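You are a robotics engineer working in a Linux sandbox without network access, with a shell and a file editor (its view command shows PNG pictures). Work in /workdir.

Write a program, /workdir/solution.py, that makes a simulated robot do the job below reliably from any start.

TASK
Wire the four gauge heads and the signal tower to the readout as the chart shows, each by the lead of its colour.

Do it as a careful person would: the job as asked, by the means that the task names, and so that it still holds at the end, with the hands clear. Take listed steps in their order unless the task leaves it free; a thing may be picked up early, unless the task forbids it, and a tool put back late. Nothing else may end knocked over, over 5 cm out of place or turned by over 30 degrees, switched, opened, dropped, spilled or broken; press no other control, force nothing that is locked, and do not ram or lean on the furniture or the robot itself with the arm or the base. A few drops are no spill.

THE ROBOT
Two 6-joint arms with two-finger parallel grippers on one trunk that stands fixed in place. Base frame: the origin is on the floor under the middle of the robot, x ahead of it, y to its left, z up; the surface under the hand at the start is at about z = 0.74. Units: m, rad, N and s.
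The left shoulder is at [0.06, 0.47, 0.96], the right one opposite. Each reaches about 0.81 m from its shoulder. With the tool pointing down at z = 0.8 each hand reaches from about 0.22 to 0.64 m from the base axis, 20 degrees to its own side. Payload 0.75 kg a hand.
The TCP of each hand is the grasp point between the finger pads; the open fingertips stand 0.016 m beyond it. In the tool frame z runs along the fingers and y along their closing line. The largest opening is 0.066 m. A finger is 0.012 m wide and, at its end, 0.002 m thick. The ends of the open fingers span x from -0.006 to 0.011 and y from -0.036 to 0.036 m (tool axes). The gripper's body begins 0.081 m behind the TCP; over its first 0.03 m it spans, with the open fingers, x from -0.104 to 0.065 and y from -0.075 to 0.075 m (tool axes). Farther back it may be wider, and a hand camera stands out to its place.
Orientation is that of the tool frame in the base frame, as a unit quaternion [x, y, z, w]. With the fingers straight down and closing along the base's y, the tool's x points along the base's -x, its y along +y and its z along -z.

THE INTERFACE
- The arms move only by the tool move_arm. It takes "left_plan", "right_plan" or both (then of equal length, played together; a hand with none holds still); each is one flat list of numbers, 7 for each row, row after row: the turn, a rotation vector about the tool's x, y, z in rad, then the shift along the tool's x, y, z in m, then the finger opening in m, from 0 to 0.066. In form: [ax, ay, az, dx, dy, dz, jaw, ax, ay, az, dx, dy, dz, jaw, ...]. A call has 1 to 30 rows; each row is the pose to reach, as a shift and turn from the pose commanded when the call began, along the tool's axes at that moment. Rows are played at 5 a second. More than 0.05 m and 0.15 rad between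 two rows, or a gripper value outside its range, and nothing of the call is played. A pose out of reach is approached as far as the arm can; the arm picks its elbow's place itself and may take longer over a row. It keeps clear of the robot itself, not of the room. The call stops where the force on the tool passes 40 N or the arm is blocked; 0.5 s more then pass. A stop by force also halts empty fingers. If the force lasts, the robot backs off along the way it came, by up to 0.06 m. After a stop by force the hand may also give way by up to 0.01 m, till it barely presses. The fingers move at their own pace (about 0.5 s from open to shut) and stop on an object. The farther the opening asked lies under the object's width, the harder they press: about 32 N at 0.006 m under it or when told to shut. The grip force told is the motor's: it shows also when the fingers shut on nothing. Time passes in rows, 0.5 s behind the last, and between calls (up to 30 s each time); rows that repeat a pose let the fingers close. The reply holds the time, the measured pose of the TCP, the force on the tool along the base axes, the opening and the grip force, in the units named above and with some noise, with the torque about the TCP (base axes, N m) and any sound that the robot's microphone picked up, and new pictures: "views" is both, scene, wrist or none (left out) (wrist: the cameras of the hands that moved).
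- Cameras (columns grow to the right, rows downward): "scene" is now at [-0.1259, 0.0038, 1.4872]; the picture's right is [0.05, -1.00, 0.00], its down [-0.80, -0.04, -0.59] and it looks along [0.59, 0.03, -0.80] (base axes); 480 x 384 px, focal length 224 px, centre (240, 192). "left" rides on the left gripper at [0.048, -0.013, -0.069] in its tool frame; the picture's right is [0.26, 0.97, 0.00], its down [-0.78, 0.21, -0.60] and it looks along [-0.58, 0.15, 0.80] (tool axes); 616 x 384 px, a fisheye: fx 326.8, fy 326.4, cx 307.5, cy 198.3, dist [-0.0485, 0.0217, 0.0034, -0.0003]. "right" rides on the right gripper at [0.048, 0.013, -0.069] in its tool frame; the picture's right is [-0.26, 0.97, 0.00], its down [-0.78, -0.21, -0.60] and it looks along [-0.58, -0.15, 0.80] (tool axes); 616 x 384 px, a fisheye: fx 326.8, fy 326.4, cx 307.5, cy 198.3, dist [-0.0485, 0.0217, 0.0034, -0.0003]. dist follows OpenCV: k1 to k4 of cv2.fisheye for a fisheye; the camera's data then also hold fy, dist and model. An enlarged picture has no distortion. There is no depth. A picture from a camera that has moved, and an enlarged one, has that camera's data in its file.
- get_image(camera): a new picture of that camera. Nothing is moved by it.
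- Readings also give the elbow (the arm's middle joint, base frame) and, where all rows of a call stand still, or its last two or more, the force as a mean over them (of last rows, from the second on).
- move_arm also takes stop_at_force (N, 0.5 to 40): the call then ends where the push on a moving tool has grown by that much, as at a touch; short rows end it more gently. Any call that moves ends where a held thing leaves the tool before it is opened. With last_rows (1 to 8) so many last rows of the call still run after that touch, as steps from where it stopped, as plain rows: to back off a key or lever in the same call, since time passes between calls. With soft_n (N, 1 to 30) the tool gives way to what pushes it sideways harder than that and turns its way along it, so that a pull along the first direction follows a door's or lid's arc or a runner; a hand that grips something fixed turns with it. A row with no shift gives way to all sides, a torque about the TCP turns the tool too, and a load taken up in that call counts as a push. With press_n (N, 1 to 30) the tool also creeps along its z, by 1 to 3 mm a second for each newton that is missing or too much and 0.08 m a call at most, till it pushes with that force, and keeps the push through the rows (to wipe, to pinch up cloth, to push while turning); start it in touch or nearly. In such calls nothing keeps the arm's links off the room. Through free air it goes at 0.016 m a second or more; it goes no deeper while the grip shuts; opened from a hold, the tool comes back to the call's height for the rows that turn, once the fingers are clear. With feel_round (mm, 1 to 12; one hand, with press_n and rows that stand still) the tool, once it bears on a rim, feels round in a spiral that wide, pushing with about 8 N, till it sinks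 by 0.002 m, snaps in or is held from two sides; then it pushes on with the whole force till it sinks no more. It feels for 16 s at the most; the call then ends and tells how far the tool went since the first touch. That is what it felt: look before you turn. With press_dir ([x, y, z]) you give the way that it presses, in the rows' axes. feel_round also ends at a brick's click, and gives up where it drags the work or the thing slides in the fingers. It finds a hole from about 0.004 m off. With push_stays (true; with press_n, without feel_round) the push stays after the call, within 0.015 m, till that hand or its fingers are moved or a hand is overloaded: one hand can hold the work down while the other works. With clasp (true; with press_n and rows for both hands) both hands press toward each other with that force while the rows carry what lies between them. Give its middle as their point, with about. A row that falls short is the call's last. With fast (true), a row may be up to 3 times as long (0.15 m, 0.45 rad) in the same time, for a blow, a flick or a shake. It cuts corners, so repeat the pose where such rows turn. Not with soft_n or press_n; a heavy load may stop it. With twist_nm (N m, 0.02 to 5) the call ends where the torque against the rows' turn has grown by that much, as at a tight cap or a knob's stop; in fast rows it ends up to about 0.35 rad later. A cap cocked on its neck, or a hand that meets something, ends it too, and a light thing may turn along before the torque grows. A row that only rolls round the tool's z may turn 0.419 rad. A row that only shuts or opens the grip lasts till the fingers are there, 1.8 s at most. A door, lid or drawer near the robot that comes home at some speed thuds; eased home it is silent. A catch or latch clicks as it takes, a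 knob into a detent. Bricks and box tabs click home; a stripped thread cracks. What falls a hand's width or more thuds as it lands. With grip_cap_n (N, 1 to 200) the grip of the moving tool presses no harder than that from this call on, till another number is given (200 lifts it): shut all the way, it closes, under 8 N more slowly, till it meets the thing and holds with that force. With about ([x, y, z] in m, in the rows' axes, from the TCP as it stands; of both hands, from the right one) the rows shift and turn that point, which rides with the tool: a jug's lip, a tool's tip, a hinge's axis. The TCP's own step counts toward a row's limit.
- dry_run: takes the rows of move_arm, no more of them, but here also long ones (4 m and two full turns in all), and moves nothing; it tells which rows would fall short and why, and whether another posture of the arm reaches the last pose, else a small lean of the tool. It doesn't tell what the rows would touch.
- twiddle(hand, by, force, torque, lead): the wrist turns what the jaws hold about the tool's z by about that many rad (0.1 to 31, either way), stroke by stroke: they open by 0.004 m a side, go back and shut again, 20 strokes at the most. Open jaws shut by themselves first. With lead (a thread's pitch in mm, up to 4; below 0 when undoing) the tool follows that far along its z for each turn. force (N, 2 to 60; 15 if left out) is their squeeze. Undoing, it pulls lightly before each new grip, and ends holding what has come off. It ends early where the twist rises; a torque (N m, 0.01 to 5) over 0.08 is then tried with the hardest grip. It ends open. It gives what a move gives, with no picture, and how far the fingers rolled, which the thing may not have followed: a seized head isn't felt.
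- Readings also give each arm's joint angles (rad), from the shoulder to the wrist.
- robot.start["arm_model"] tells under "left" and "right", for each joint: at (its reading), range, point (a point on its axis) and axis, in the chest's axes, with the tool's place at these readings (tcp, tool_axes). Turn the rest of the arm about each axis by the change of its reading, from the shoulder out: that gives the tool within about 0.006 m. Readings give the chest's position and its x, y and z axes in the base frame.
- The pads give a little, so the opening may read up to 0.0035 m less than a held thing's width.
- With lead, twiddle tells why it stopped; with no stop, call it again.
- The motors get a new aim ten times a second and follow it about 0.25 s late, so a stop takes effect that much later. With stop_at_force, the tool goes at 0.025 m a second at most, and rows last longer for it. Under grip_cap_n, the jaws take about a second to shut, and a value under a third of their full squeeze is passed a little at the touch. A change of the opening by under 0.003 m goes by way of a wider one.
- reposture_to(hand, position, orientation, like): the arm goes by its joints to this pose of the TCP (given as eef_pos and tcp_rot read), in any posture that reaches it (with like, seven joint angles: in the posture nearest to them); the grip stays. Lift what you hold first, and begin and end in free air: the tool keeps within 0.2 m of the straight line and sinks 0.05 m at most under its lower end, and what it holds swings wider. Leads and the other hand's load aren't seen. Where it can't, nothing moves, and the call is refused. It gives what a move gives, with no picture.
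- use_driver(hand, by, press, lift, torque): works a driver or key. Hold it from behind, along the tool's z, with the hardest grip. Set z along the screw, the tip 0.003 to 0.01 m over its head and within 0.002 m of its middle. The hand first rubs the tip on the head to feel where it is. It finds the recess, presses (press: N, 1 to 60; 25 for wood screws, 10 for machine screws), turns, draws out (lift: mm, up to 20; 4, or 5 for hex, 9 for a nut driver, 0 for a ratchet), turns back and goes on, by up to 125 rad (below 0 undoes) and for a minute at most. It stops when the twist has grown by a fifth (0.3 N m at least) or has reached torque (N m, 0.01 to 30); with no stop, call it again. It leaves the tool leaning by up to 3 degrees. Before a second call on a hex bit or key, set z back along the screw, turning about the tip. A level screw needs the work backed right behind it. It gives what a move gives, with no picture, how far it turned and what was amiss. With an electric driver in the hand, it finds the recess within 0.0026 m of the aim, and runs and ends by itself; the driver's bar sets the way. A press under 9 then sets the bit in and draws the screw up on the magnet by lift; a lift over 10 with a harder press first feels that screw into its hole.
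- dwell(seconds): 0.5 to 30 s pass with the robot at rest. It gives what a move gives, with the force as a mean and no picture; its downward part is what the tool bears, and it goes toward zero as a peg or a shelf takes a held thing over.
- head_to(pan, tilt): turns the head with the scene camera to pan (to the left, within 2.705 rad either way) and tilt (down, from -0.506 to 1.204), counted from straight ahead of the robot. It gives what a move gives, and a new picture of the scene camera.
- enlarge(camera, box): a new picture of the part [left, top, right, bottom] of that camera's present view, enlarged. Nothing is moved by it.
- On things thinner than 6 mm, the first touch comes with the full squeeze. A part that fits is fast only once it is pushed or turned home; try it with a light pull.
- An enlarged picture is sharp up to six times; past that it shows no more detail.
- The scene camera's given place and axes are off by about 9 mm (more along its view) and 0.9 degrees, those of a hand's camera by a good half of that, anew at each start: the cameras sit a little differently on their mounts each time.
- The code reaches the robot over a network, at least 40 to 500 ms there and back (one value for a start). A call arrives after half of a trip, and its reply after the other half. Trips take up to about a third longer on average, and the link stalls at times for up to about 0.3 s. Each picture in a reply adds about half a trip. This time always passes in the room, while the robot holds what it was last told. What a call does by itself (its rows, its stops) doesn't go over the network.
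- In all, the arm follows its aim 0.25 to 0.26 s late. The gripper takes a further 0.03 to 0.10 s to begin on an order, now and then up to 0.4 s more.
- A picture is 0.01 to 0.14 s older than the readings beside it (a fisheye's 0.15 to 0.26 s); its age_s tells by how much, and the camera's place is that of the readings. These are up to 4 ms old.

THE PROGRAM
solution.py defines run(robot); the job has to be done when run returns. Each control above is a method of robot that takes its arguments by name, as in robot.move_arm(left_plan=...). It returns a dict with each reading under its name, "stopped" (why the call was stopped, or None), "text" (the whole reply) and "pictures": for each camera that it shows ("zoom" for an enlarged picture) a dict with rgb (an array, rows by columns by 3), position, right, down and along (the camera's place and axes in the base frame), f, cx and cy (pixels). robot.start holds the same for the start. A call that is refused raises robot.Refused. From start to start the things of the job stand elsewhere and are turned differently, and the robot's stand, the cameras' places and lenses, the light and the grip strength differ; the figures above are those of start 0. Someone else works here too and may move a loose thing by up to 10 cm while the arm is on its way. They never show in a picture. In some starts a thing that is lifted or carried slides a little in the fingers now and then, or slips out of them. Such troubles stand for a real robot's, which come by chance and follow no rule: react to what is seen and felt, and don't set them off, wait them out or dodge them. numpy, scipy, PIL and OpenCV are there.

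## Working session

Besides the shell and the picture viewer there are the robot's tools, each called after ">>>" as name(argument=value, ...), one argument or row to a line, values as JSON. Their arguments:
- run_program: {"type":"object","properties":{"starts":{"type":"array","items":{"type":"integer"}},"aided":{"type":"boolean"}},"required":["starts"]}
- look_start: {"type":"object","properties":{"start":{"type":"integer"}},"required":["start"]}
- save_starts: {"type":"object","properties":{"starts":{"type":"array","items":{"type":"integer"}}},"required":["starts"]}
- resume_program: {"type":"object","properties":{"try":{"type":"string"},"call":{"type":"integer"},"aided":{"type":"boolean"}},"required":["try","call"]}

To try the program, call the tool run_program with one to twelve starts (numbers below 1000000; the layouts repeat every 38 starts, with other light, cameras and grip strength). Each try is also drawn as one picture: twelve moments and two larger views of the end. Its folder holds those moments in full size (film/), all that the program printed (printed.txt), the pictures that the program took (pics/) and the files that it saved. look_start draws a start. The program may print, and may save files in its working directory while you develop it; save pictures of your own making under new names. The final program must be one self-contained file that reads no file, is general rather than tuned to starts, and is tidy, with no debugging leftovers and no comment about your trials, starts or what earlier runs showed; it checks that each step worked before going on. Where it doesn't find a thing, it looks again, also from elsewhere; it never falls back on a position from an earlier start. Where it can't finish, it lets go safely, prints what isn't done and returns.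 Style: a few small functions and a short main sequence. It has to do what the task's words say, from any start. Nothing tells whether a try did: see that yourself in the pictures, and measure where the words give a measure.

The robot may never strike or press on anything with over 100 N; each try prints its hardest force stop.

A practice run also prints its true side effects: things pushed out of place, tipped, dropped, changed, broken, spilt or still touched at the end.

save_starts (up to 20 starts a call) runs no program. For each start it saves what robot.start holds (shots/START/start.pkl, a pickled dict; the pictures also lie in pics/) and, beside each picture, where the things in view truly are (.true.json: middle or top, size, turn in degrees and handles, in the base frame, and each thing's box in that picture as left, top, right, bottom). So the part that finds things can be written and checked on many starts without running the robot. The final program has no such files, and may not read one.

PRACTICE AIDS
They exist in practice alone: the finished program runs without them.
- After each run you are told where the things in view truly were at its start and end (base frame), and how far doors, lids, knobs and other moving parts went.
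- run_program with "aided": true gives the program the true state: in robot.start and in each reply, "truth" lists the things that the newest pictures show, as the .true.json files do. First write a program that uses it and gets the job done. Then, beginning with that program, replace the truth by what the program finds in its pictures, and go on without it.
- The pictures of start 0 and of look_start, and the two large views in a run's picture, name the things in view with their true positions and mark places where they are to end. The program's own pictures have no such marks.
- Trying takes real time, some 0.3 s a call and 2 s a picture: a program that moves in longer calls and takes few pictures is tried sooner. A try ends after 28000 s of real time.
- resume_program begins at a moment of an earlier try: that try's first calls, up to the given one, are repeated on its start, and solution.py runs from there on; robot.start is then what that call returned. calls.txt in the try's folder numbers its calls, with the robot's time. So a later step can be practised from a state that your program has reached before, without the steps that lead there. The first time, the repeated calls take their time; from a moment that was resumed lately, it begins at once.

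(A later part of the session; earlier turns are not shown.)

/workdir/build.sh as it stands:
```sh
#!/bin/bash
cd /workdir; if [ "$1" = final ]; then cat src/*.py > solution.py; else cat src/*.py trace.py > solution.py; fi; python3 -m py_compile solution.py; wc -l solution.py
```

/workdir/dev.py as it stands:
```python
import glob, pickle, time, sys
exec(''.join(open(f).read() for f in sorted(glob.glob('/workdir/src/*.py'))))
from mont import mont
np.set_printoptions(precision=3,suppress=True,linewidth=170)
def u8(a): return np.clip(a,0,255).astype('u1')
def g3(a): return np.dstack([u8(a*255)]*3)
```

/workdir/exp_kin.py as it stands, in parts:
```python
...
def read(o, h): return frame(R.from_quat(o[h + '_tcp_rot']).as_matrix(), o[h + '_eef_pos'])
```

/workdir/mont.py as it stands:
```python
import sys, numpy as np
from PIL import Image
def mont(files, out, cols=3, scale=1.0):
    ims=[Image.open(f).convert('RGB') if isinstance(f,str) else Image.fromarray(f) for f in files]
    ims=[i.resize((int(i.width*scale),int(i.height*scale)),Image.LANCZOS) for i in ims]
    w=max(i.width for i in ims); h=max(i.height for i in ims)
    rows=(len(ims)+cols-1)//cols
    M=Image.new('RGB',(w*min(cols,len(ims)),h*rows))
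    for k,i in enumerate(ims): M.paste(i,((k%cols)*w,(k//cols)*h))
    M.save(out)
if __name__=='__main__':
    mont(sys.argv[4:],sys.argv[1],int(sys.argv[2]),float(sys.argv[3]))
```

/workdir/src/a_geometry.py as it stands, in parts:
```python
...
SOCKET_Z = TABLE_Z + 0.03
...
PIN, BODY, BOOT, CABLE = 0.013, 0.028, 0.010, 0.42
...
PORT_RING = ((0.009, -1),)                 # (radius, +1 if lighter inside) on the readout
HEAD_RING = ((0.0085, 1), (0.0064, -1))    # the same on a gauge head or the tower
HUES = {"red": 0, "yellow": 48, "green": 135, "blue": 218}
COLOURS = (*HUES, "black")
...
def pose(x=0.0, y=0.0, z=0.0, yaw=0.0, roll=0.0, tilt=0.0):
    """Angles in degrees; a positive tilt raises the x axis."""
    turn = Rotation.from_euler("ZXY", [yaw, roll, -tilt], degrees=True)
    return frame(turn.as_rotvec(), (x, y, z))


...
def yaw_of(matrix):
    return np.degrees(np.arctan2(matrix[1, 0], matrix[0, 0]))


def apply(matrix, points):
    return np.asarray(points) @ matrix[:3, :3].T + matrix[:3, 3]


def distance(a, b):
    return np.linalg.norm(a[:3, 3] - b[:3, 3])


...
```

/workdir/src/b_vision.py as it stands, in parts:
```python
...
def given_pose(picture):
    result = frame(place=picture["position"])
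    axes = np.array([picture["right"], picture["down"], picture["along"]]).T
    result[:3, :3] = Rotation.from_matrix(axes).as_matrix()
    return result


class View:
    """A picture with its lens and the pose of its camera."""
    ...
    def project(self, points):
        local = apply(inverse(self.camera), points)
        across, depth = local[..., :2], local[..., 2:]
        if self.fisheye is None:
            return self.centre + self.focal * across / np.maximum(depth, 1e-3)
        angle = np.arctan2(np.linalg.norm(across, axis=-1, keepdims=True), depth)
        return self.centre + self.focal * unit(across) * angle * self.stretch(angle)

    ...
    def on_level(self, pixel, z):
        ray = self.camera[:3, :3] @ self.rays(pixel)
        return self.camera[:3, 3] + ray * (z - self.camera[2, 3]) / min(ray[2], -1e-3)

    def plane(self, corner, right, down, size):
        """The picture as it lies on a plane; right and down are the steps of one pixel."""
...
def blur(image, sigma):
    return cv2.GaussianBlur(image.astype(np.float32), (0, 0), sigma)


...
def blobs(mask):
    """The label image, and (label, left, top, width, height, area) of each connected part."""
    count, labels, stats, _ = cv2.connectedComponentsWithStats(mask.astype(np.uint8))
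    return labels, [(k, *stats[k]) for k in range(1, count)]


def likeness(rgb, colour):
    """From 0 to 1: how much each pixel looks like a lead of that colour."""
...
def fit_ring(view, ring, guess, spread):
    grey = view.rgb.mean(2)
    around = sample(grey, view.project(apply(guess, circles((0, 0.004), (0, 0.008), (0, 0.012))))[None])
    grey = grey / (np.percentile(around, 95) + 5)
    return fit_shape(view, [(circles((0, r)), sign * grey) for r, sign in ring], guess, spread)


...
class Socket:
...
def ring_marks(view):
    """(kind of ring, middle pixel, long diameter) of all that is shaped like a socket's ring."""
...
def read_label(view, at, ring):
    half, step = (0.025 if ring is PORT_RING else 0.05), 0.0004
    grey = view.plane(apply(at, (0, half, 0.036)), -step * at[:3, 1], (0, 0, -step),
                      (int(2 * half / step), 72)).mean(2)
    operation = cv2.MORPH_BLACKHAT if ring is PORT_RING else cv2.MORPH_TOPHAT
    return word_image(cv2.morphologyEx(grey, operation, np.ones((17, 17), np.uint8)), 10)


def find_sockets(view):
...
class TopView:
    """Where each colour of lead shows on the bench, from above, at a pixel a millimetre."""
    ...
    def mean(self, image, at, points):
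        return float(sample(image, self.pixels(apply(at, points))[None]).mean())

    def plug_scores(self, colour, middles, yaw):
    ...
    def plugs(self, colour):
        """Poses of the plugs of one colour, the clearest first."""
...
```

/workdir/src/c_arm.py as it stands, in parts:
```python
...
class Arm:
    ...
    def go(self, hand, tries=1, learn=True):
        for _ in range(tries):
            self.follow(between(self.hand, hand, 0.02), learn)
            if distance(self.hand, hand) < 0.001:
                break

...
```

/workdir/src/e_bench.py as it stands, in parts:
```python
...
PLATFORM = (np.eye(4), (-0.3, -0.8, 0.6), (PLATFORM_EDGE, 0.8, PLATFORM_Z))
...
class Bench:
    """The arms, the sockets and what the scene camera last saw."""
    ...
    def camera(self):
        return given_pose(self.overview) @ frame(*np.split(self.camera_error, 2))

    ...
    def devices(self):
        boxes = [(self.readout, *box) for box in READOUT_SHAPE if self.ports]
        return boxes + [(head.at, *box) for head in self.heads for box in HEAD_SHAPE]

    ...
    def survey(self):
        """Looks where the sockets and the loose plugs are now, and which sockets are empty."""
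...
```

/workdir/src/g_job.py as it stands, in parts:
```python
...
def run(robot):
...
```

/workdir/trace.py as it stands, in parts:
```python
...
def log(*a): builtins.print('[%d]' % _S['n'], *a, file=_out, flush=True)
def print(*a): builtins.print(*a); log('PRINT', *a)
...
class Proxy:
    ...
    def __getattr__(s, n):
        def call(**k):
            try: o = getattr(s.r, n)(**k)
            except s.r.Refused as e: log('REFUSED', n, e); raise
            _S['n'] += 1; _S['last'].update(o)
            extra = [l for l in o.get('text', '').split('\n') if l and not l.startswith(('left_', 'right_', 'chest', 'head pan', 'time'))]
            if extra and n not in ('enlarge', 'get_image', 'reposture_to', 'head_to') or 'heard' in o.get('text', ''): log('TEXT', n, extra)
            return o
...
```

```bash
cd /workdir/runs/012_start0 && awk '/MOVE/{n++} n==1' out.txt | cut -c1-200; cp $(ls *survey.jpg | tail -1) ../../tmp/s.jpg
```

```text
[67] MOVE right black (459.6 -145.4 747.4 y105.4 r0.0 t-0.0) grip (-18.0 0.0 -4.2 y-0.0 r0.0 t20.0) rolls -16 0 -> (518.7 -74.9 770.0 y4.1 r0.0 t-0.0)
[68] TEXT move_arm ["right joints allow a turn about the tool's z of: [4.887, -1.222]"]
[68]     go r 23 (465.5 -162.5 788.4 y105.4 r-16.0 t20.0) err [ 0.9 -1.   2.6] F [1.0, 0.7, 1.9] 0.0291
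[69] TEXT move_arm ["right joints allow a turn about the tool's z of: [4.887, -1.222]"]
[69]     go r 1 (465.5 -162.5 773.4 y105.4 r-16.0 t20.0) err [0.8 0.4 0.7] F [1.1, -0.2, 1.4] 0.0291
[70]   plug v003_black.jpg (458.0 -140.2 747.1 y103.5 r-0.1 t-3.2) d (5.5 0.2 -0.3 y-1.9 r-0.1 t-3.2) f 0.65 hand in plug (-24.7 -3.1 25.6 y1.0 r-16.2 t23.4)
[71] TEXT move_arm ["right joints allow a turn about the tool's z of: [4.887, -1.222]"]
[71]     go r 1 (463.3 -157.4 759.1 y103.5 r-16.0 t20.0) err [-0.3 -0.7 -0.7] F [0.9, 0.5, 1.0] 0.0291
[72]   plug v004_black.jpg (458.2 -139.0 747.3 y104.9 r-0.0 t1.4) d (1.2 -0.5 0.2 y1.4 r-0.0 t1.4) f 0.76 hand in plug (-19.5 0.3 11.5 y-0.8 r-15.8 t18.5)
[73] TEXT move_arm ["right joints allow a turn about the tool's z of: [4.887, -1.047]"]
[73]     go r 1 (463.9 -156.1 751.3 y104.9 r-16.0 t20.0) err [-0.1 -0.9  0.3] F [-2.5, -1.8, 2.1] 0.0291
[74] TEXT move_arm ["right joints allow a turn about the tool's z of: [4.887, -1.047]"]
[74]     go r 1 (463.9 -156.1 743.3 y104.9 r-16.0 t20.0) err [ 0.4 -0.6  3.1] F [-6.0, -6.0, 9.5] 0.0294
[75] TEXT move_arm ["right joints allow a turn about the tool's z of: [4.887, -1.047]"]
[76] TEXT move_arm ["right joints allow a turn about the tool's z of: [4.887, -1.222]"]
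[76]     go r 2 (463.9 -156.1 783.3 y104.9 r-16.0 t20.0) err [ 0.2 -0.7 -5. ] F [0.0, 1.3, -2.6] 0.0138
[77]   plug v005_black.jpg (459.3 -140.9 781.9 y104.7 r-15.6 t-3.5) d (-1.4 -0.5 -0.4 y-0.3 r-0.0 t-3.0) f 0.63 hand in plug (-16.4 0.4 -4.7 y0.3 r-0.0 t23.0)
[78] TEXT move_arm ["right joints allow a turn about the tool's z of: [2.094, -4.014]"]
[79] TEXT move_arm ["right joints allow a turn about the tool's z of: [2.094, -4.014]"]
[79]     go r 30 (467.5 -78.1 765.3 y4.4 r-0.0 t23.0) err [-1.1 -4.6 -2.6] F [-1.1, -0.6, 0.9] 0.0138
[80] TEXT move_arm ["right joints allow a turn about the tool's z of: [2.094, -4.014]"]
[80]     go r 1 (474.5 -77.6 765.3 y4.4 r-0.0 t23.0) err [-1.6 -1.9 -1.1] F [-3.3, -3.0, 1.7] 0.0138
[81]   plug v006_black.jpg (490.4 -78.7 768.5 y5.2 r-0.3 t4.0) d (1.2 -0.0 -0.3 y1.0 r-0.0 t4.4) f 0.72 hand in plug (-17.8 0.7 -3.0 y-0.8 r-0.0 t18.6)
[81]   ring1 v007_ring.jpg (519.1 -74.9 771.2 y3.8 r0.0 t-0.0) d (0.3 -0.0 1.2 y-0.3 r0.0 t-0.0) f 0.60
[82] TEXT move_arm ["right joints allow a turn about the tool's z of: [2.094, -3.84]"]
[82]     go r 1 (480.3 -76.8 768.2 y3.1 r-0.0 t18.6) err [-0.1 -2.3 -2.1] F [-3.3, -4.5, -0.5] 0.0134
[83]   plug v008_black.jpg (498.1 -78.6 769.0 y4.0 r0.2 t-0.2) d (0.1 0.0 -0.0 y0.0 r-0.0 t0.1) f 0.70 hand in plug (-17.9 0.7 -2.9 y-0.8 r-0.0 t18.5)
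[83]   ring1 v009_ring.jpg (518.9 -75.0 770.9 y3.9 r0.0 t-0.0) d (-0.2 -0.1 -0.3 y0.0 r0.0 t-0.0) f 0.53
[84] TEXT move_arm ["right joints allow a turn about the tool's z of: [2.094, -3.84]"]
[84]     go r 1 (483.1 -76.7 768.0 y3.1 r-0.0 t18.5) err [ 0.6  0.1 -0.8] F [-3.2, -3.9, 1.0] 0.0134
[85] TEXT move_arm ["right joints allow a turn about the tool's z of: [2.094, -3.84]"]
[85]     go r 1 (483.1 -76.7 768.0 y3.1 r-0.0 t18.5) err [ 0.3 -0.2 -1.8] F [5.2, 4.9, -2.4] 0.0134
[86] TEXT move_arm ["right joints allow a turn about the tool's z of: [2.094, -3.84]"]
[86]     go r 1 (483.1 -76.7 768.0 y3.1 r-0.0 t18.5) err [0.3 0.  0.5] F [3.6, 4.2, -2.3] 0.0134
[87] TEXT move_arm ["right joints allow a turn about the tool's z of: [2.094, -3.84]"]
[87]     go r 1 (486.0 -76.5 768.0 y3.1 r-0.0 t18.5) err [-1.   1.   1.7] F [-4.0, -4.0, 0.9] 0.0134
[88] TEXT move_arm ["right joints allow a turn about the tool's z of: [2.094, -3.84]"]
[88]     go r 1 (486.0 -76.5 768.0 y3.1 r-0.0 t18.5) err [-0.7  0.2 -1. ] F [-2.8, -2.1, 1.5] 0.0134
[89] TEXT move_arm ["right joints allow a turn about the tool's z of: [2.094, -3.84]"]
[89]     go r 1 (486.0 -76.5 768.0 y3.1 r-0.0 t18.5) err [-0.5  0.5 -0.8] F [2.8, 4.0, -1.8] 0.0134
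[90] TEXT move_arm ["right joints allow a turn about the tool's z of: [2.094, -3.84]"]
[90]     go r 1 (490.0 -76.3 768.0 y3.1 r-0.0 t18.5) err [ 0.   0.1 -1. ] F [-3.5, -3.2, 0.8] 0.0134
[91] TEXT move_arm ["right joints allow a turn about the tool's z of: [2.094, -3.84]"]
[91]     go r 1 (493.0 -76.1 768.0 y3.1 r-0.0 t18.5) err [-1.4  0.1 -1.2] F [-4.6, -4.9, 1.5] 0.0134
[92] TEXT move_arm ["right joints allow a turn about the tool's z of: [2.094, -3.84]"]
[92]     go r 1 (496.0 -75.9 768.0 y3.1 r-0.0 t18.5) err [-2.9  0.1 -1.3] F [-7.5, -7.5, 2.6] 0.0134
[92]   entered (-7.9 0.2 -1.4 y-0.4 r-0.1 t-0.2)
[93] TEXT move_arm ["right joints allow a turn about the tool's z of: [2.094, -3.84]"]
[93]     push 5 (493.7 -76.0 767.1 y2.8 r0.1 t18.5) F [-5.1, 0.1, -1.1] 0.0134
[94] TEXT move_arm ["right joints allow a turn about the tool's z of: [2.094, -3.84]"]
[94]     push 7 (495.8 -75.7 767.1 y3.1 r-0.0 t18.8) F [-4.0, 0.7, -4.4] 0.0134
[95] TEXT move_arm ["right joints allow a turn about the tool's z of: [2.094, -3.84]"]
[95]     push 9 (497.4 -76.0 767.2 y3.2 r-0.3 t18.9) F [-9.4, -1.0, -3.2] 0.0134
[96] TEXT move_arm ["right joints allow a turn about the tool's z of: [2.094, -3.84]"]
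[96]     push 11 (498.3 -76.3 766.9 y3.5 r-0.5 t19.0) F [-14.0, -4.8, -2.1] 0.0134
[97] TEXT move_arm ["right joints allow a turn about the tool's z of: [2.094, -3.84]"]
[97]     push 12 (500.7 -76.2 767.2 y3.6 r-0.4 t19.4) F [-13.2, -3.3, -3.7] 0.0134
[98] TEXT move_arm ["right joints allow a turn about the tool's z of: [2.094, -3.84]", 'heard: snap']
[98]     push 13 (503.2 -76.2 767.1 y4.2 r-0.3 t19.7) F [-12.7, -1.4, -4.1] 0.0134
[98]   HOME black 1 right (2.1 -0.4 -0.5 y1.2 r-0.3 t1.2) True [-12.7, -1.4, -4.1]
[99] TEXT move_arm ["right joints allow a turn about the tool's z of: [2.269, -3.84]"]
[99]     push 0 (503.3 -75.8 766.8 y3.8 r-0.3 t19.8) F [2.6, 2.5, 3.0] 0.0134
[100] TEXT move_arm ["right joints allow a turn about the tool's z of: [2.269, -3.84]"]
[101] TEXT move_arm ["right joints allow a turn about the tool's z of: [2.094, -3.84]"]
[101]     go r 2 (490.7 -76.7 799.7 y4.1 r-0.3 t19.7) err [-1.3  1.9  0.3] F [3.5, 4.3, -3.2] 0.0285
[102] TEXT move_arm ["right joints allow a turn about the tool's z of: [3.142, -2.793]"]
[102]     go r 25 (280.0 -500.0 1030.0 y-0.0 r-0.0 t0.0) err [-0.5  0.4  7.5] F [2.9, -0.2, 0.9] 0.0285
[112] SURVEY v010_survey.jpg done 1 plugs 9 t 144
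```

View /workdir/tmp/s.jpg

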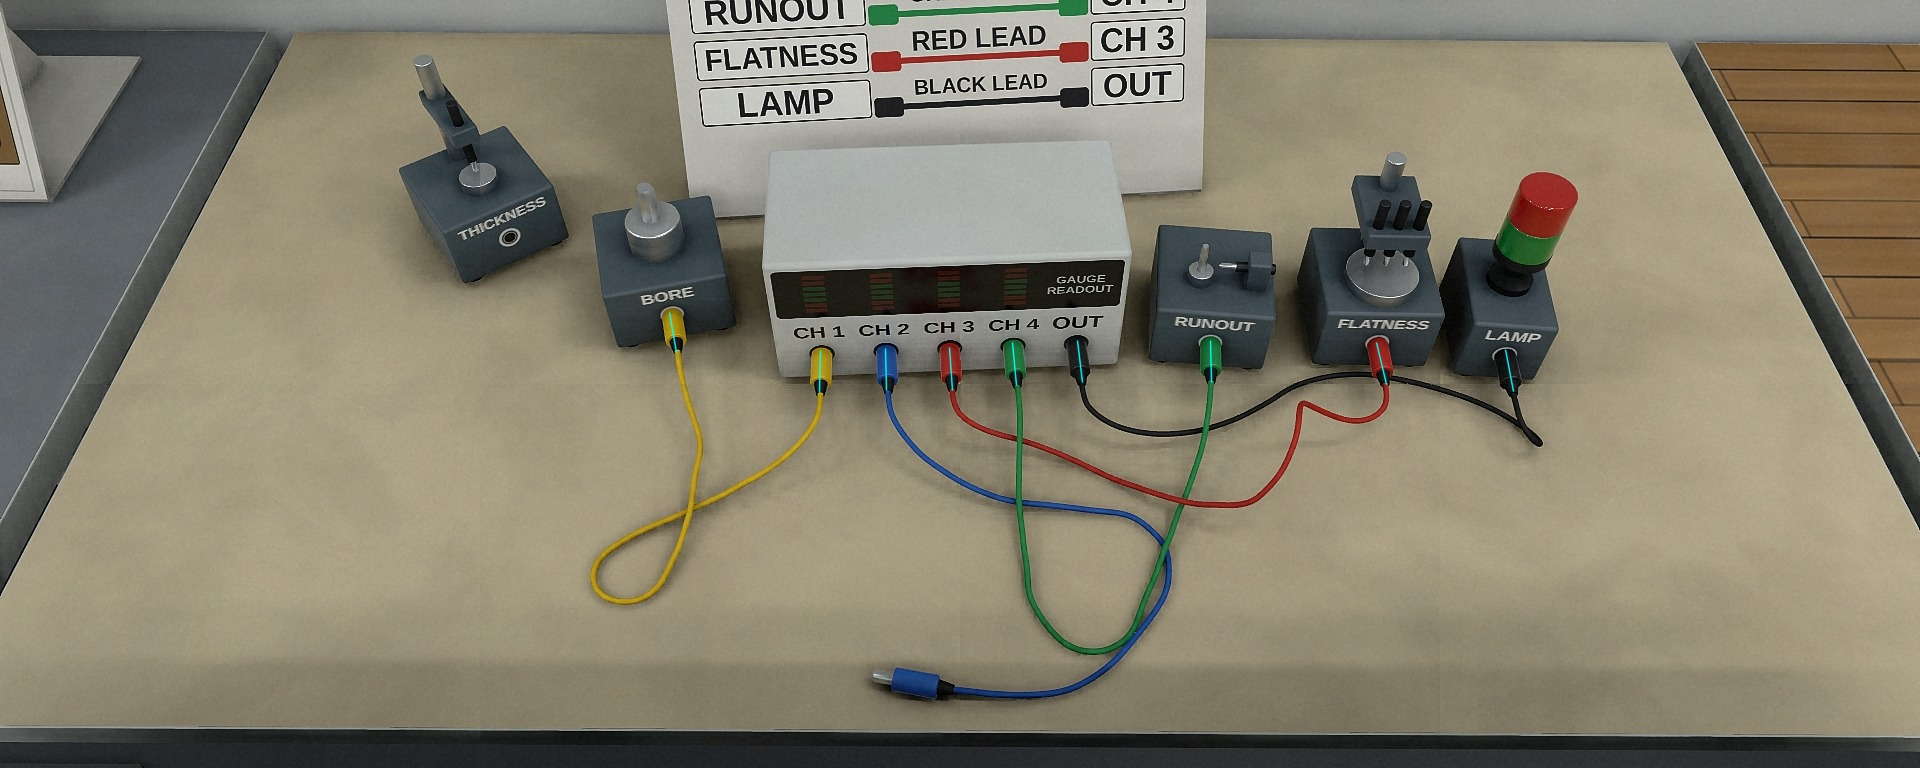

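```bash
cd /workdir && cat >> dev.py <<'E'
def load(f):
    d,*rest=pickle.load(open(f,'rb')); v=View.__new__(View); v.__dict__.update(d); v.rgb=cv2.imdecode(d['rgb'],1).astype('f4'); return (v,*rest)
def bench_at(f):
    import os
    v,st=load(f)
    class R:
        start=pickle.load(open(os.path.dirname(f)+'/start.pkl','rb'))
        def head_to(s,**k): return s.start
    b=Bench(R()); b.photograph=lambda *a: v
    b.sockets=[Socket(at,(PORT_RING,HEAD_RING)[n-1],w,c,d) for at,n,w,c,d in st['sockets']]
    for a,e,m in zip(b.arms,st['errors'],st['mounts']): a.errors,a.mount=e,m
    return b,v
E
sed -i "s/('left_', 'right_', 'chest', 'head pan', 'time')/('left_', 'right_', 'left joints', 'right joints', 'chest', 'head pan', 'time')/" trace.py
cat > t4.py <<'E'
from dev import *
import cProfile,pstats
b,v=bench_at('runs/012_start0/v074_survey.pkl')
cProfile.run('b.survey()','tmp/prof'); pstats.Stats('tmp/prof').sort_stats('cumtime').print_stats(12)
print([(a[:3,3],yaw_of(a)) for a in b.top.plugs('blue')])
print([b.top.plug_scores('blue',np.argwhere(b.top.maps['blue'][700:780,130:200]>.5)[:,::-1]+(130,700),y).max() for y in (70,80,90,-100)])
rgb=v.plane(TopView.CORNER,(0.001,0,0),(0,0.001,0),(700,1400))
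mont([u8(rgb[680:780,120:220]),g3(b.top.maps['blue'][680:780,120:220]),g3(b.top.maps['black'][680:780,120:220])],'tmp/m.png',3,3)
E
python3 t4.py | grep -v '^$' | cut -c1-150
```

```text
Wed Dec 23 15:25:48 2026    tmp/prof
         59854 function calls (59794 primitive calls) in 0.900 seconds
   Ordered by: cumulative time
   List reduced from 285 to 12 due to restriction <12>
   ncalls  tottime  percall  cumtime  percall filename:lineno(function)
        1    0.000    0.000    0.900    0.900 {built-in method builtins.exec}
        1    0.000    0.000    0.900    0.900 <string>:1(<module>)
        1    0.000    0.000    0.900    0.900 <string>:836(survey)
        1    0.001    0.001    0.496    0.496 <string>:352(find_sockets)
        1    0.000    0.000    0.403    0.403 <string>:849(note_plugs)
        1    0.002    0.002    0.403    0.403 <string>:407(__init__)
        1    0.077    0.077    0.318    0.318 <string>:294(ring_marks)
     1898    0.295    0.000    0.295    0.000 {method 'reduce' of 'numpy.ufunc' objects}
        5    0.044    0.009    0.274    0.055 <string>:175(likeness)
        8    0.000    0.000    0.210    0.026 {method 'min' of 'numpy.ndarray' objects}
     52/2    0.000    0.000    0.177    0.089 {built-in method builtins.max}
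[(array([0.259, 0.049, 0.747]), np.float64(80.0)), (array([0.533, 0.065, 0.747]), np.float64(5.0))]
[np.float32(1.2539608), np.float32(1.5), np.float32(1.1718234), np.float32(0.96867174)]
```

View /workdir/tmp/m.png

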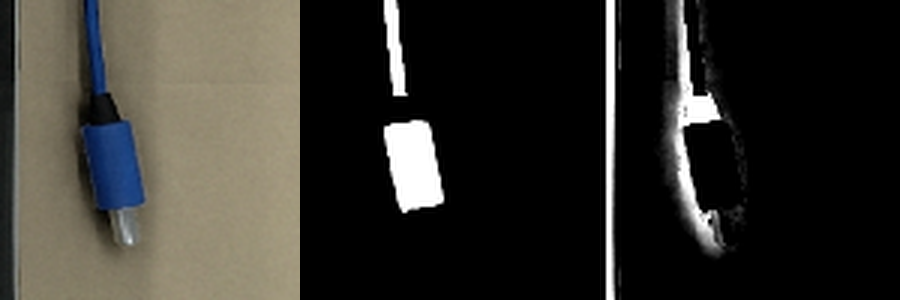

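```bash
cd /workdir && cat > t4.py <<'E'
from dev import *
v,st=load('runs/012_start0/v001_station.pkl')
for ring,pixel,d in ring_marks(v):
    place=v.on_level(pixel,SOCKET_Z); size=d/v.focal[0]*np.linalg.norm(place-v.camera[:3,3])
    if 0.3<place[0]<0.7 and ring is HEAD_RING: 
        print(len(ring),pixel,place,round(size,4),[(round(yaw_of(a)),round(f,2),read_label(v,a,ring) is not None) for a,f in (fit_ring(v, ring, pose(*place, yaw), (0, 0, 0.25, 0.001, 0.001, 0)) for yaw in (-20, 20))])
print([(a[:2,3],c) for a,n,w,c,d in st['sockets']])
E
python3 t4.py
```

```text
2 [1491.054  734.066] [ 0.51  -0.383  0.77 ] 0.0196 [(-6, np.float64(1.0), True), (-6, np.float64(1.0), True)]
2 [1364.673  720.357] [ 0.522 -0.294  0.77 ] 0.0186 [(-2, np.float64(1.0), True), (-1, np.float64(1.0), True)]
2 [1197.888  720.092] [ 0.521 -0.172  0.77 ] 0.0176 [(-6, np.float64(1.0), True), (-6, np.float64(1.0), True)]
2 [659.772 692.049] [0.544 0.223 0.77 ] 0.0179 [(15, np.float64(1.0), True), (16, np.float64(1.0), True)]
2 [1369.124  649.249] [ 0.595 -0.31   0.77 ] 0.0576 [(-7, np.float64(0.17), True), (38, np.float64(0.15), False)]
2 [497.415 614.747] [0.624 0.36  0.77 ] 0.0105 [(36, np.float64(1.0), True), (37, np.float64(1.0), True)]
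2 [464.977 552.525] [0.696 0.402 0.77 ] 0.0325 [(-48, np.float64(0.19), False), (5, np.float64(0.22), False)]
2 [1520.959  602.835] [ 0.648 -0.44   0.77 ] 0.0403 [(-19, np.float64(0.06), False), (21, np.float64(0.17), False)]
2 [1209.541  702.288] [ 0.539 -0.182  0.77 ] 0.0098 [(-21, np.float64(0.53), False), (0, np.float64(0.49), True)]
2 [638.829 591.396] [0.652 0.255 0.77 ] 0.0474 [(-28, np.float64(0.28), True), (39, np.float64(0.27), False)]
2 [1536.06   575.177] [ 0.68 -0.46  0.77] 0.0819 [(-30, np.float64(0.04), False), (22, np.float64(0.02), False)]
[(array([ 0.51 , -0.383]), 'black'), (array([ 0.522, -0.294]), 'red'), (array([ 0.521, -0.172]), 'green'), (array([0.544, 0.223]), 'yellow'), (array([0.506, 0.109]), 'yellow'), (array([0.509, 0.063]), 'blue'), (array([0.512, 0.017]), 'red'), (array([ 0.515, -0.029]), 'green'), (array([ 0.519, -0.075]), 'black')]
```

```bash
cd /workdir && cat > ed.py <<'E'
import glob
def rep(a,b,n=1):
    hits=[f for f in glob.glob('/workdir/src/*.py')+['/workdir/trace.py'] if a in open(f).read()]
    assert sum(open(f).read().count(a) for f in hits)==n,(hits,a)
    for f in hits: s=open(f).read(); open(f,'w').write(s.replace(a,b))
E
python3 - <<'E'
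from ed import rep
rep("if all(np.linalg.norm(pixel - other[1]) > 5 for other in marks):","if all(np.linalg.norm(pixel - other) > 5 or long / 2 > 1.35 * size for _, other, size in marks):")
rep("        if word is not None:\n            sockets","        if word is not None and all(distance(at, other.at) > 0.02 for other in sockets):\n            sockets")
rep('''    hue, _, value = cv2.split(cv2.cvtColor(rgb, cv2.COLOR_RGB2HSV))
    strength = (value - rgb.min(2)) / (value + 6)
''','''    hue, saturation, value = cv2.split(cv2.cvtColor(rgb, cv2.COLOR_RGB2HSV))
    strength = saturation * value / (value + 6)
''')
E
cat > t4.py <<'E'
from dev import *
ims=[]
for r in sorted(glob.glob('runs/011_*')):
    L=pickle.load(open(r+'/log.pkl','rb')); s=[o for k,h,t,o in L if k=='survey'][0]; v=View(s,given_pose(s))
    c=np.mean([t['centre'] for t in L[0][3]['truth'] if t['name']=='black plug'],0)
    full=v.plane(TopView.CORNER,(0.001,0,0),(0,0.001,0),(700,1400)); x,y=((c-TopView.CORNER)[:2]*1000).astype(int); sl=np.s_[y-70:y+40,x-110:x+50]
    so=blur(full,1)+3; cool=np.log(so[...,2]/so[...,0]); cool-=np.median(cool[300:1100:4,100:500:4])
    ims+=[u8(full[sl]*1.4),g3(likeness(full,'black')[sl]),g3(cool[sl]/.5)]
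mont(ims,'tmp/m.png',6,2)
E
python3 t4.py
```

```text
(no output)
```

View /workdir/tmp/m.png

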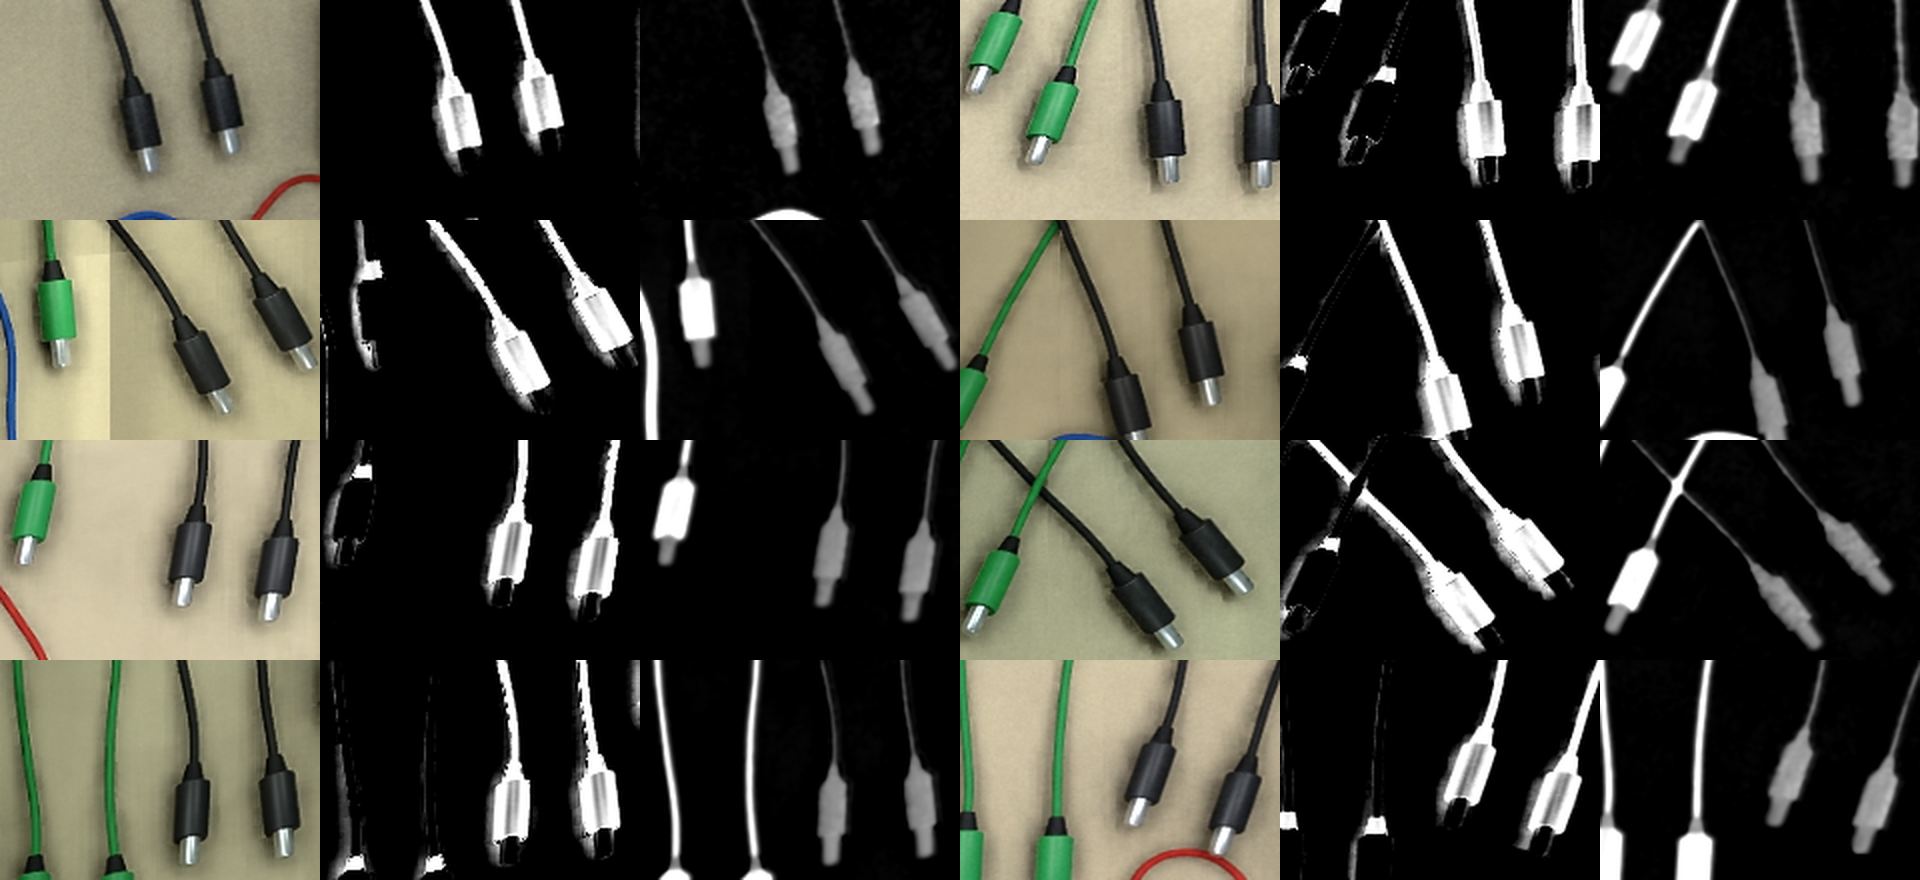

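```bash
cd /workdir && python3 - <<'E'
from ed import rep
rep('''    if colour == "black":
        dark = np.clip(1.5 - 2.2 * value / np.percentile(value[::4, ::4], 80), 0, 1)
        return (dark * np.clip(3 - 6 * strength, 0, 1)).astype(np.float32)
    off = np.abs((hue - HUES[colour] + 180) % 360 - 180)
    floor = 0.45 if colour == "yellow" else 0.33
    return np.clip((strength - floor) / 0.28, 0, 1) * np.clip((32 - off) / 10, 0, 1)
''','''    off = np.abs((hue - HUES[colour] + 180) % 360 - 180)
    floor = 0.45 if colour == "yellow" else 0.33
    return ramp(strength, floor, floor + 0.28) * ramp(off, 32, 22)
''')
rep('''def morph(mask''','''def ramp(values, zero, one):
    return np.clip((values - zero) / (one - zero), 0, 1).astype(np.float32)


def morph(mask''')
rep('''        self.maps = {colour: likeness(rgb, colour) for colour in COLOURS}
        self.maps["black"] *= ~morph(self.maps["black"] > 0.5, cv2.MORPH_OPEN, 37) & (hidden == 0)
        self.clutter = np.max(list(self.maps.values()), 0)
''','''        middle = rgb[350:1050:4, 120:380:4].reshape(-1, 3)
        wood = np.median(middle[middle[:, 0] >= 0.8 * middle[:, 0].mean()], 0)
        red, green, blue = cv2.split((blur(rgb, 0.8) + 2) / wood)
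        self.bare = ramp(np.abs(np.log(blue / red)), 0.2, 0.1) * ramp(green, 0.2, 0.3)
        self.maps = {colour: likeness(rgb, colour) for colour in HUES}
        grey = (1 - self.bare) * (1 - np.max(list(self.maps.values()), 0)) * (hidden == 0)
        self.maps["black"], self.metal = grey * ramp(green, 0.65, 0.5), grey * ramp(green, 0.45, 0.6)
        self.clutter = np.max(list(self.maps.values()), 0)
''')
rep('''                   (own, -0.3, (19, 22, 25), (-1, 1)),
''','''                   (self.bare, 0.5, range(-24, 25, 12), (-13, 13)),
                   (self.metal, 0.3, (17, 20, 23), (-1, 1)),
''')
rep('''morph(self.maps[colour] > 0.4, cv2.MORPH_CLOSE, 7), cv2.MORPH_OPEN, 7)
        middles = np.argwhere(morph(thick, cv2.MORPH_DILATE, 5))[:30000, ::-1]
''','''morph(self.maps[colour] > 0.4, cv2.MORPH_CLOSE, 7), cv2.MORPH_OPEN, 7)
        middles = np.argwhere(thick & (cv2.blur(self.bare, (41, 41)) > 0.25))[:30000, ::-1]
''')
rep("while scores.max() > 0.8:","while scores.max() > 1.45:")
rep("            found.append(pose(*(self.CORNER","            self.dbg.append(scores.max())\n            found.append(pose(*(self.CORNER")
rep("for force in (5, 7, 9, 11, 12, 13, 14, 15, 16, 17, 18, 20, 22, 24, 26):","for force in (7, 9, 11, 12, 13, 14, 15, 16, 17, 18, 20, 22, 24, 26):")
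rep("if distance(self.hand, hand) < 0.001:\n                break","if distance(self.hand, hand) < 0.0014:\n                break")
rep("arm.go(aim, tries=3 if gap > 0 else 1, learn=gap > 0)","arm.go(aim, tries=2 if gap > 0 else 1, learn=gap > 0)")
E
cat > t4.py <<'E'
from dev import *
np.set_printoptions(precision=2)
for r in sorted(glob.glob('runs/011_*')):
    L=pickle.load(open(r+'/log.pkl','rb')); s=[o for k,h,t,o in L if k=='survey'][0]; v=View(s,given_pose(s)); t=time.time()
    top=TopView(v,[PLATFORM]); out=[]
    for c in COLOURS: top.dbg=[]; top.plugs(c); out.append(np.array(top.dbg))
    print(r[-7:],*out,'%.1f'%(time.time()-t))
for f in sorted(glob.glob('runs/012_start0/*survey.pkl'))[::2]:
    b,v=bench_at(f); top=TopView(v,[PLATFORM,*b.devices()]); out=[]
    for c in COLOURS: top.dbg=[]; top.plugs(c); out.append(np.array(top.dbg))
    print(f[-15:],*out,len(find_sockets(v)))
E
python3 t4.py; python3 - <<'E'
from ed import rep
rep("            self.dbg.append(scores.max())\n","")
E
./build.sh
```

```text
_start1 [2.28 2.28] [2.26 2.23] [2.27 2.2 ] [2.28 2.28] [2.23 2.15 1.72 1.7  1.67 1.64 1.64 1.63 1.63 1.61 1.6  1.59 1.59 1.57 1.57 1.57 1.55 1.55 1.55 1.54 1.54 1.54 1.54 1.54 1.53 1.53 1.52 1.52 1.51 1.5  1.49 1.49 1.48
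 1.48 1.48 1.47 1.47 1.46 1.46 1.46 1.46 1.45 1.45] 2.5
start11 [2.28 2.26] [2.22 2.16] [2.16 2.16] [2.3 2.3] [2.3  2.29 1.79 1.63 1.6  1.6  1.6  1.59 1.59 1.58 1.58 1.58 1.58 1.56 1.56 1.56 1.55 1.55 1.55 1.54 1.53 1.53 1.52 1.51 1.51 1.51 1.51 1.51 1.51 1.51 1.51 1.5  1.5
 1.5  1.48 1.48 1.47 1.47 1.47 1.46 1.45 1.45 1.45] 2.6
_start2 [2.24 2.12] [2.29 2.27] [2.24 1.47] [2.3] [2.29 2.23 1.7  1.68 1.62 1.62 1.62 1.61 1.61 1.6  1.59 1.58 1.57 1.56 1.56 1.55 1.54 1.54 1.53 1.53 1.53 1.53 1.52 1.51 1.5  1.5  1.5  1.49 1.49 1.48 1.48 1.48 1.47
 1.47 1.47 1.46] 2.3
_start4 [2.3 2.3] [2.24 2.2 ] [2.26 2.23] [2.3  2.24] [2.21 2.18 1.75 1.69 1.67 1.62 1.62 1.61 1.61 1.6  1.6  1.59 1.57 1.57 1.56 1.56 1.55 1.55 1.55 1.55 1.54 1.53 1.53 1.52 1.52 1.51 1.51 1.51 1.5  1.5  1.49 1.48 1.48
 1.48 1.48 1.48 1.47 1.47 1.47 1.46 1.46 1.46 1.45 1.45] 2.3
_start5 [2.27 2.24] [2.28 2.27] [2.24 2.21] [2.3 2.3] [2.28 2.25 1.76 1.75 1.75 1.75 1.75 1.75 1.75 1.75 1.75 1.75 1.75 1.75 1.75 1.75 1.72 1.68 1.68 1.62 1.61 1.6  1.58 1.57 1.56 1.55 1.55 1.55 1.53 1.52 1.51 1.51 1.51
 1.5  1.5  1.5  1.5  1.5  1.5  1.5  1.5  1.5  1.5  1.5  1.5  1.5  1.5  1.5  1.5  1.5  1.5  1.5  1.5  1.5  1.5  1.5  1.5  1.5  1.5  1.49 1.49 1.49 1.49 1.49 1.49 1.49
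 1.48 1.48 1.48 1.48 1.48 1.47 1.47 1.46 1.46 1.45 1.45] 2.2
_start6 [2.09 2.02] [2.17 2.17] [2.26 2.25] [2.3  2.29] [2.17 2.12 1.74 1.72 1.71 1.65 1.62 1.6  1.59 1.59 1.57 1.57 1.56 1.55 1.55 1.54 1.54 1.53 1.52 1.52 1.52 1.51 1.51 1.51 1.49 1.49 1.48 1.47 1.47 1.47 1.46 1.46 1.46
 1.45] 2.6
_start8 [2.3  2.29] [2.29 2.29] [2.28 2.26] [2.3 2.3] [2.27 2.26 1.93 1.79 1.78 1.77 1.75 1.75 1.75 1.75 1.75 1.75 1.75 1.75 1.75 1.75 1.75 1.75 1.75 1.75 1.75 1.75 1.75 1.75 1.75 1.75 1.75 1.75 1.74 1.74 1.73 1.73 1.72
 1.67 1.67 1.67 1.66 1.64 1.62 1.58 1.57 1.57 1.56 1.56 1.54 1.53 1.53 1.53 1.53 1.52 1.52 1.52 1.52 1.52 1.52 1.52 1.52 1.52 1.51 1.51 1.51 1.51 1.51 1.51 1.5  1.5
 1.5  1.5  1.5  1.5  1.5  1.5  1.5  1.5  1.5  1.5  1.5  1.5  1.5  1.5  1.5  1.5  1.5  1.5  1.5  1.5  1.49 1.49 1.48 1.48 1.48 1.48 1.48 1.48 1.48 1.47 1.46 1.46 1.46
 1.45 1.45 1.45] 2.8
_start9 [2.28 2.28] [2.23 2.19] [2.25 2.23] [2.3  2.29] [2.28 2.27 1.76 1.7  1.7  1.68 1.67 1.67 1.67 1.66 1.66 1.66 1.64 1.63 1.58 1.58 1.56 1.56 1.55 1.55 1.53 1.53 1.53 1.53 1.52 1.52 1.52 1.52 1.51 1.5  1.5  1.5  1.49
 1.48 1.48 1.48 1.48 1.48 1.48 1.47 1.47 1.46 1.46 1.45 1.45] 2.7
v002_survey.pkl [2.29 2.29] [2.3  2.29] [2.17 2.11] [2.3 2.3] [2.27 2.26 1.76 1.72 1.67 1.63 1.62 1.62 1.6  1.59 1.58 1.57 1.56 1.56 1.56 1.55 1.55 1.53 1.53 1.53 1.52 1.52 1.52 1.52 1.52 1.52 1.5  1.5  1.5  1.5  1.5  1.5  1.49
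 1.49 1.49 1.49 1.49 1.49 1.48 1.48 1.48 1.48 1.47 1.46] 10
v018_survey.pkl [2.3 2.3] [2.3  2.29] [2.17 2.1 ] [2.3 2.3] [1.78 1.73 1.68 1.67 1.62 1.6  1.6  1.59 1.58 1.57 1.56 1.56 1.56 1.55 1.55 1.55 1.54 1.53 1.53 1.53 1.53 1.52 1.52 1.52 1.51 1.51 1.51 1.5  1.49 1.49 1.49 1.49 1.49
 1.49 1.48 1.48 1.48 1.48 1.46 1.46] 8
v034_survey.pkl [1.74] [2.3  2.29] [2.12 1.86] [2.3 2.3] [1.78 1.73 1.66 1.65 1.64 1.61 1.6  1.59 1.57 1.56 1.56 1.56 1.56 1.55 1.55 1.54 1.54 1.54 1.52 1.52 1.52 1.52 1.52 1.51 1.51 1.51 1.5  1.49 1.49 1.49 1.49 1.49 1.48
 1.48 1.48 1.47 1.47] 6
v050_survey.pkl [1.74] [1.72] [2.12 1.85] [2.3 2.3] [1.77 1.73 1.7  1.67 1.62 1.6  1.6  1.59 1.59 1.59 1.56 1.56 1.55 1.55 1.55 1.55 1.54 1.53 1.52 1.52 1.51 1.51 1.51 1.51 1.51 1.5  1.5  1.49 1.49 1.49 1.49 1.49 1.48
 1.48 1.47 1.46] 4
v066_survey.pkl [1.67] [1.7] [1.84 1.56] [2.3  1.48] [1.78 1.73 1.71 1.68 1.63 1.62 1.59 1.58 1.57 1.57 1.57 1.56 1.55 1.55 1.55 1.55 1.53 1.53 1.53 1.52 1.52 1.51 1.5  1.5  1.5  1.5  1.49 1.49 1.49 1.49 1.48 1.48 1.47
 1.47 1.47 1.47 1.46 1.45 1.45] 2
1161 solution.py
```

```bash
cd /workdir && python3 - <<'E'
from ed import rep
rep('''                   (self.bare, 0.5,''','''                   (own, -0.4, (19, 22, 25), (-1, 1)),
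                   (self.bare, 0.5,''')
rep('''        middles = np.argwhere(thick & (cv2.blur(self.bare, (41, 41)) > 0.25))[:30000, ::-1]
''','''        middles = np.argwhere(thick & (self.inland | (colour != "black")))[:30000, ::-1]
''')
rep('''        self.maps = {colour: likeness(rgb, colour) for colour in HUES}
''','''        labels, parts = blobs(morph(morph(self.bare > 0.5, cv2.MORPH_OPEN, 5), cv2.MORPH_CLOSE, 9))
        self.inland = morph(labels == max(parts, key=lambda part: part[5])[0], cv2.MORPH_CLOSE, 31)
        self.maps = {colour: likeness(rgb, colour) for colour in HUES}
''')
rep("            found.append(pose(*(self.CORNER","            self.dbg.append(scores.max())\n            found.append(pose(*(self.CORNER")
E
sed -i 's/np.array(top.dbg)/np.array(top.dbg[:4])/' t4.py; python3 t4.py; python3 - <<'E'
from ed import rep
rep("            self.dbg.append(scores.max())\n","")
E
./build.sh
```

```text
_start1 [2.28 2.28] [2.26 2.23] [2.27 2.2 ] [2.28 2.28] [2.23 2.15 1.75 1.64] 1.2
start11 [2.28 2.26] [2.22 2.16] [2.16 2.16] [2.3 2.3] [2.3  2.29 1.54 1.52] 0.8
_start2 [2.24 2.12] [2.29 2.27] [2.24 1.93] [2.3] [2.29 2.23 1.6  1.55] 1.1
_start4 [2.3 2.3] [2.24 2.2 ] [2.26 2.23] [2.3  2.24] [2.21 2.18 1.6  1.51] 2.0
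_start5 [2.27 2.24] [2.28 2.27] [2.24 2.21] [2.3 2.3] [2.28 2.25 1.68 1.64] 1.0
_start6 [2.09 2.02] [2.17 2.17] [2.26 2.25] [2.3  2.29] [2.17 2.12 1.76 1.67] 1.1
_start8 [2.3  2.29] [2.29 2.29] [2.28 2.26] [2.3 2.3] [2.27 2.26 1.56 1.52] 1.1
_start9 [2.28 2.28] [2.23 2.19] [2.25 2.23] [2.3  2.29] [2.28 2.27 1.68 1.62] 1.2
v002_survey.pkl [2.29 2.29] [2.3  2.29] [2.17 2.11] [2.3 2.3] [2.27 2.26 1.68 1.64] 10
v018_survey.pkl [2.3 2.3] [2.3  2.29] [2.17 2.1 ] [2.3 2.3] [1.69 1.65 1.53 1.53] 8
v034_survey.pkl [1.67 1.59] [2.3  2.29] [2.12 1.86] [2.3 2.3] [1.69 1.67 1.53 1.5 ] 6
v050_survey.pkl [1.69 1.59] [1.69 1.61] [2.12 1.85] [2.3 2.3] [1.69 1.65 1.53 1.52] 4
v066_survey.pkl [1.64 1.59] [1.68 1.62] [1.84 1.62] [2.3  1.66] [1.68 1.64 1.53 1.53] 2
1164 solution.py
```

```bash
cd /workdir && python3 - <<'E'
from ed import rep
rep("while scores.max() > 1.45:","while scores.max() > 1.6:")
rep('''            taken = [view.on_level(view.project(s.at[:3, 3]), TopView.CORNER[2])
                     for s in self.sockets if s.done and s.colour == colour]
            taken += [plug.at[:3, 3] for plug in self.plugs if plug.colour == colour]
            fresh = [at for at in top.plugs(colour)
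                     if all(np.linalg.norm(at[:3, 3] - place) > 0.014 for place in taken)]
''','''            known = [(s.at, 0.026) for s in self.sockets if s.done and s.colour == colour]
            known += [(plug.at, 0.014) for plug in self.plugs if plug.colour == colour]
            taken = [(view.on_level(view.project(middle_of(at)), TopView.CORNER[2]), reach) for at, reach in known]
            fresh = [at for at in top.plugs(colour)
                     if all(np.linalg.norm(middle_of(at) - place) > reach for place, reach in taken)]
''')
rep("apply(at, (-BODY / 2, 0, 0)), 0.085","middle_of(at), 0.085")
rep('''def between(start''','''def middle_of(plug):
    return apply(plug, (-BODY / 2, 0, 0))


def between(start''')
E
./build.sh
cat > sm.sh <<'E'
#!/bin/bash
for d in "$@"; do echo "== $d $(grep SURVEY $d/out.txt | tail -1 | cut -d' ' -f3-) $(grep END $d/out.txt)"; grep -E 'PRINT|REFUSED|TEXT' $d/out.txt | grep -v "\['heard: snap'\]" | cut -c1-220; done
E
chmod +x sm.sh
cat > last.py <<'E'
import sys,glob,cv2
from mont import mont
ims=[cv2.imread(sorted(glob.glob(d+'/*survey.jpg'))[-1])[-768:,:,::-1] for d in sys.argv[1:] if glob.glob(d+'/*survey.jpg')]
mont([cv2.resize(i,(1920,768*1920//i.shape[1]))[:,160:-160] for i in ims],'tmp/m.png',2 if len(ims)<7 else 3,.6 if len(ims)<7 else .42)
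E
```

```text
1168 solution.py
```

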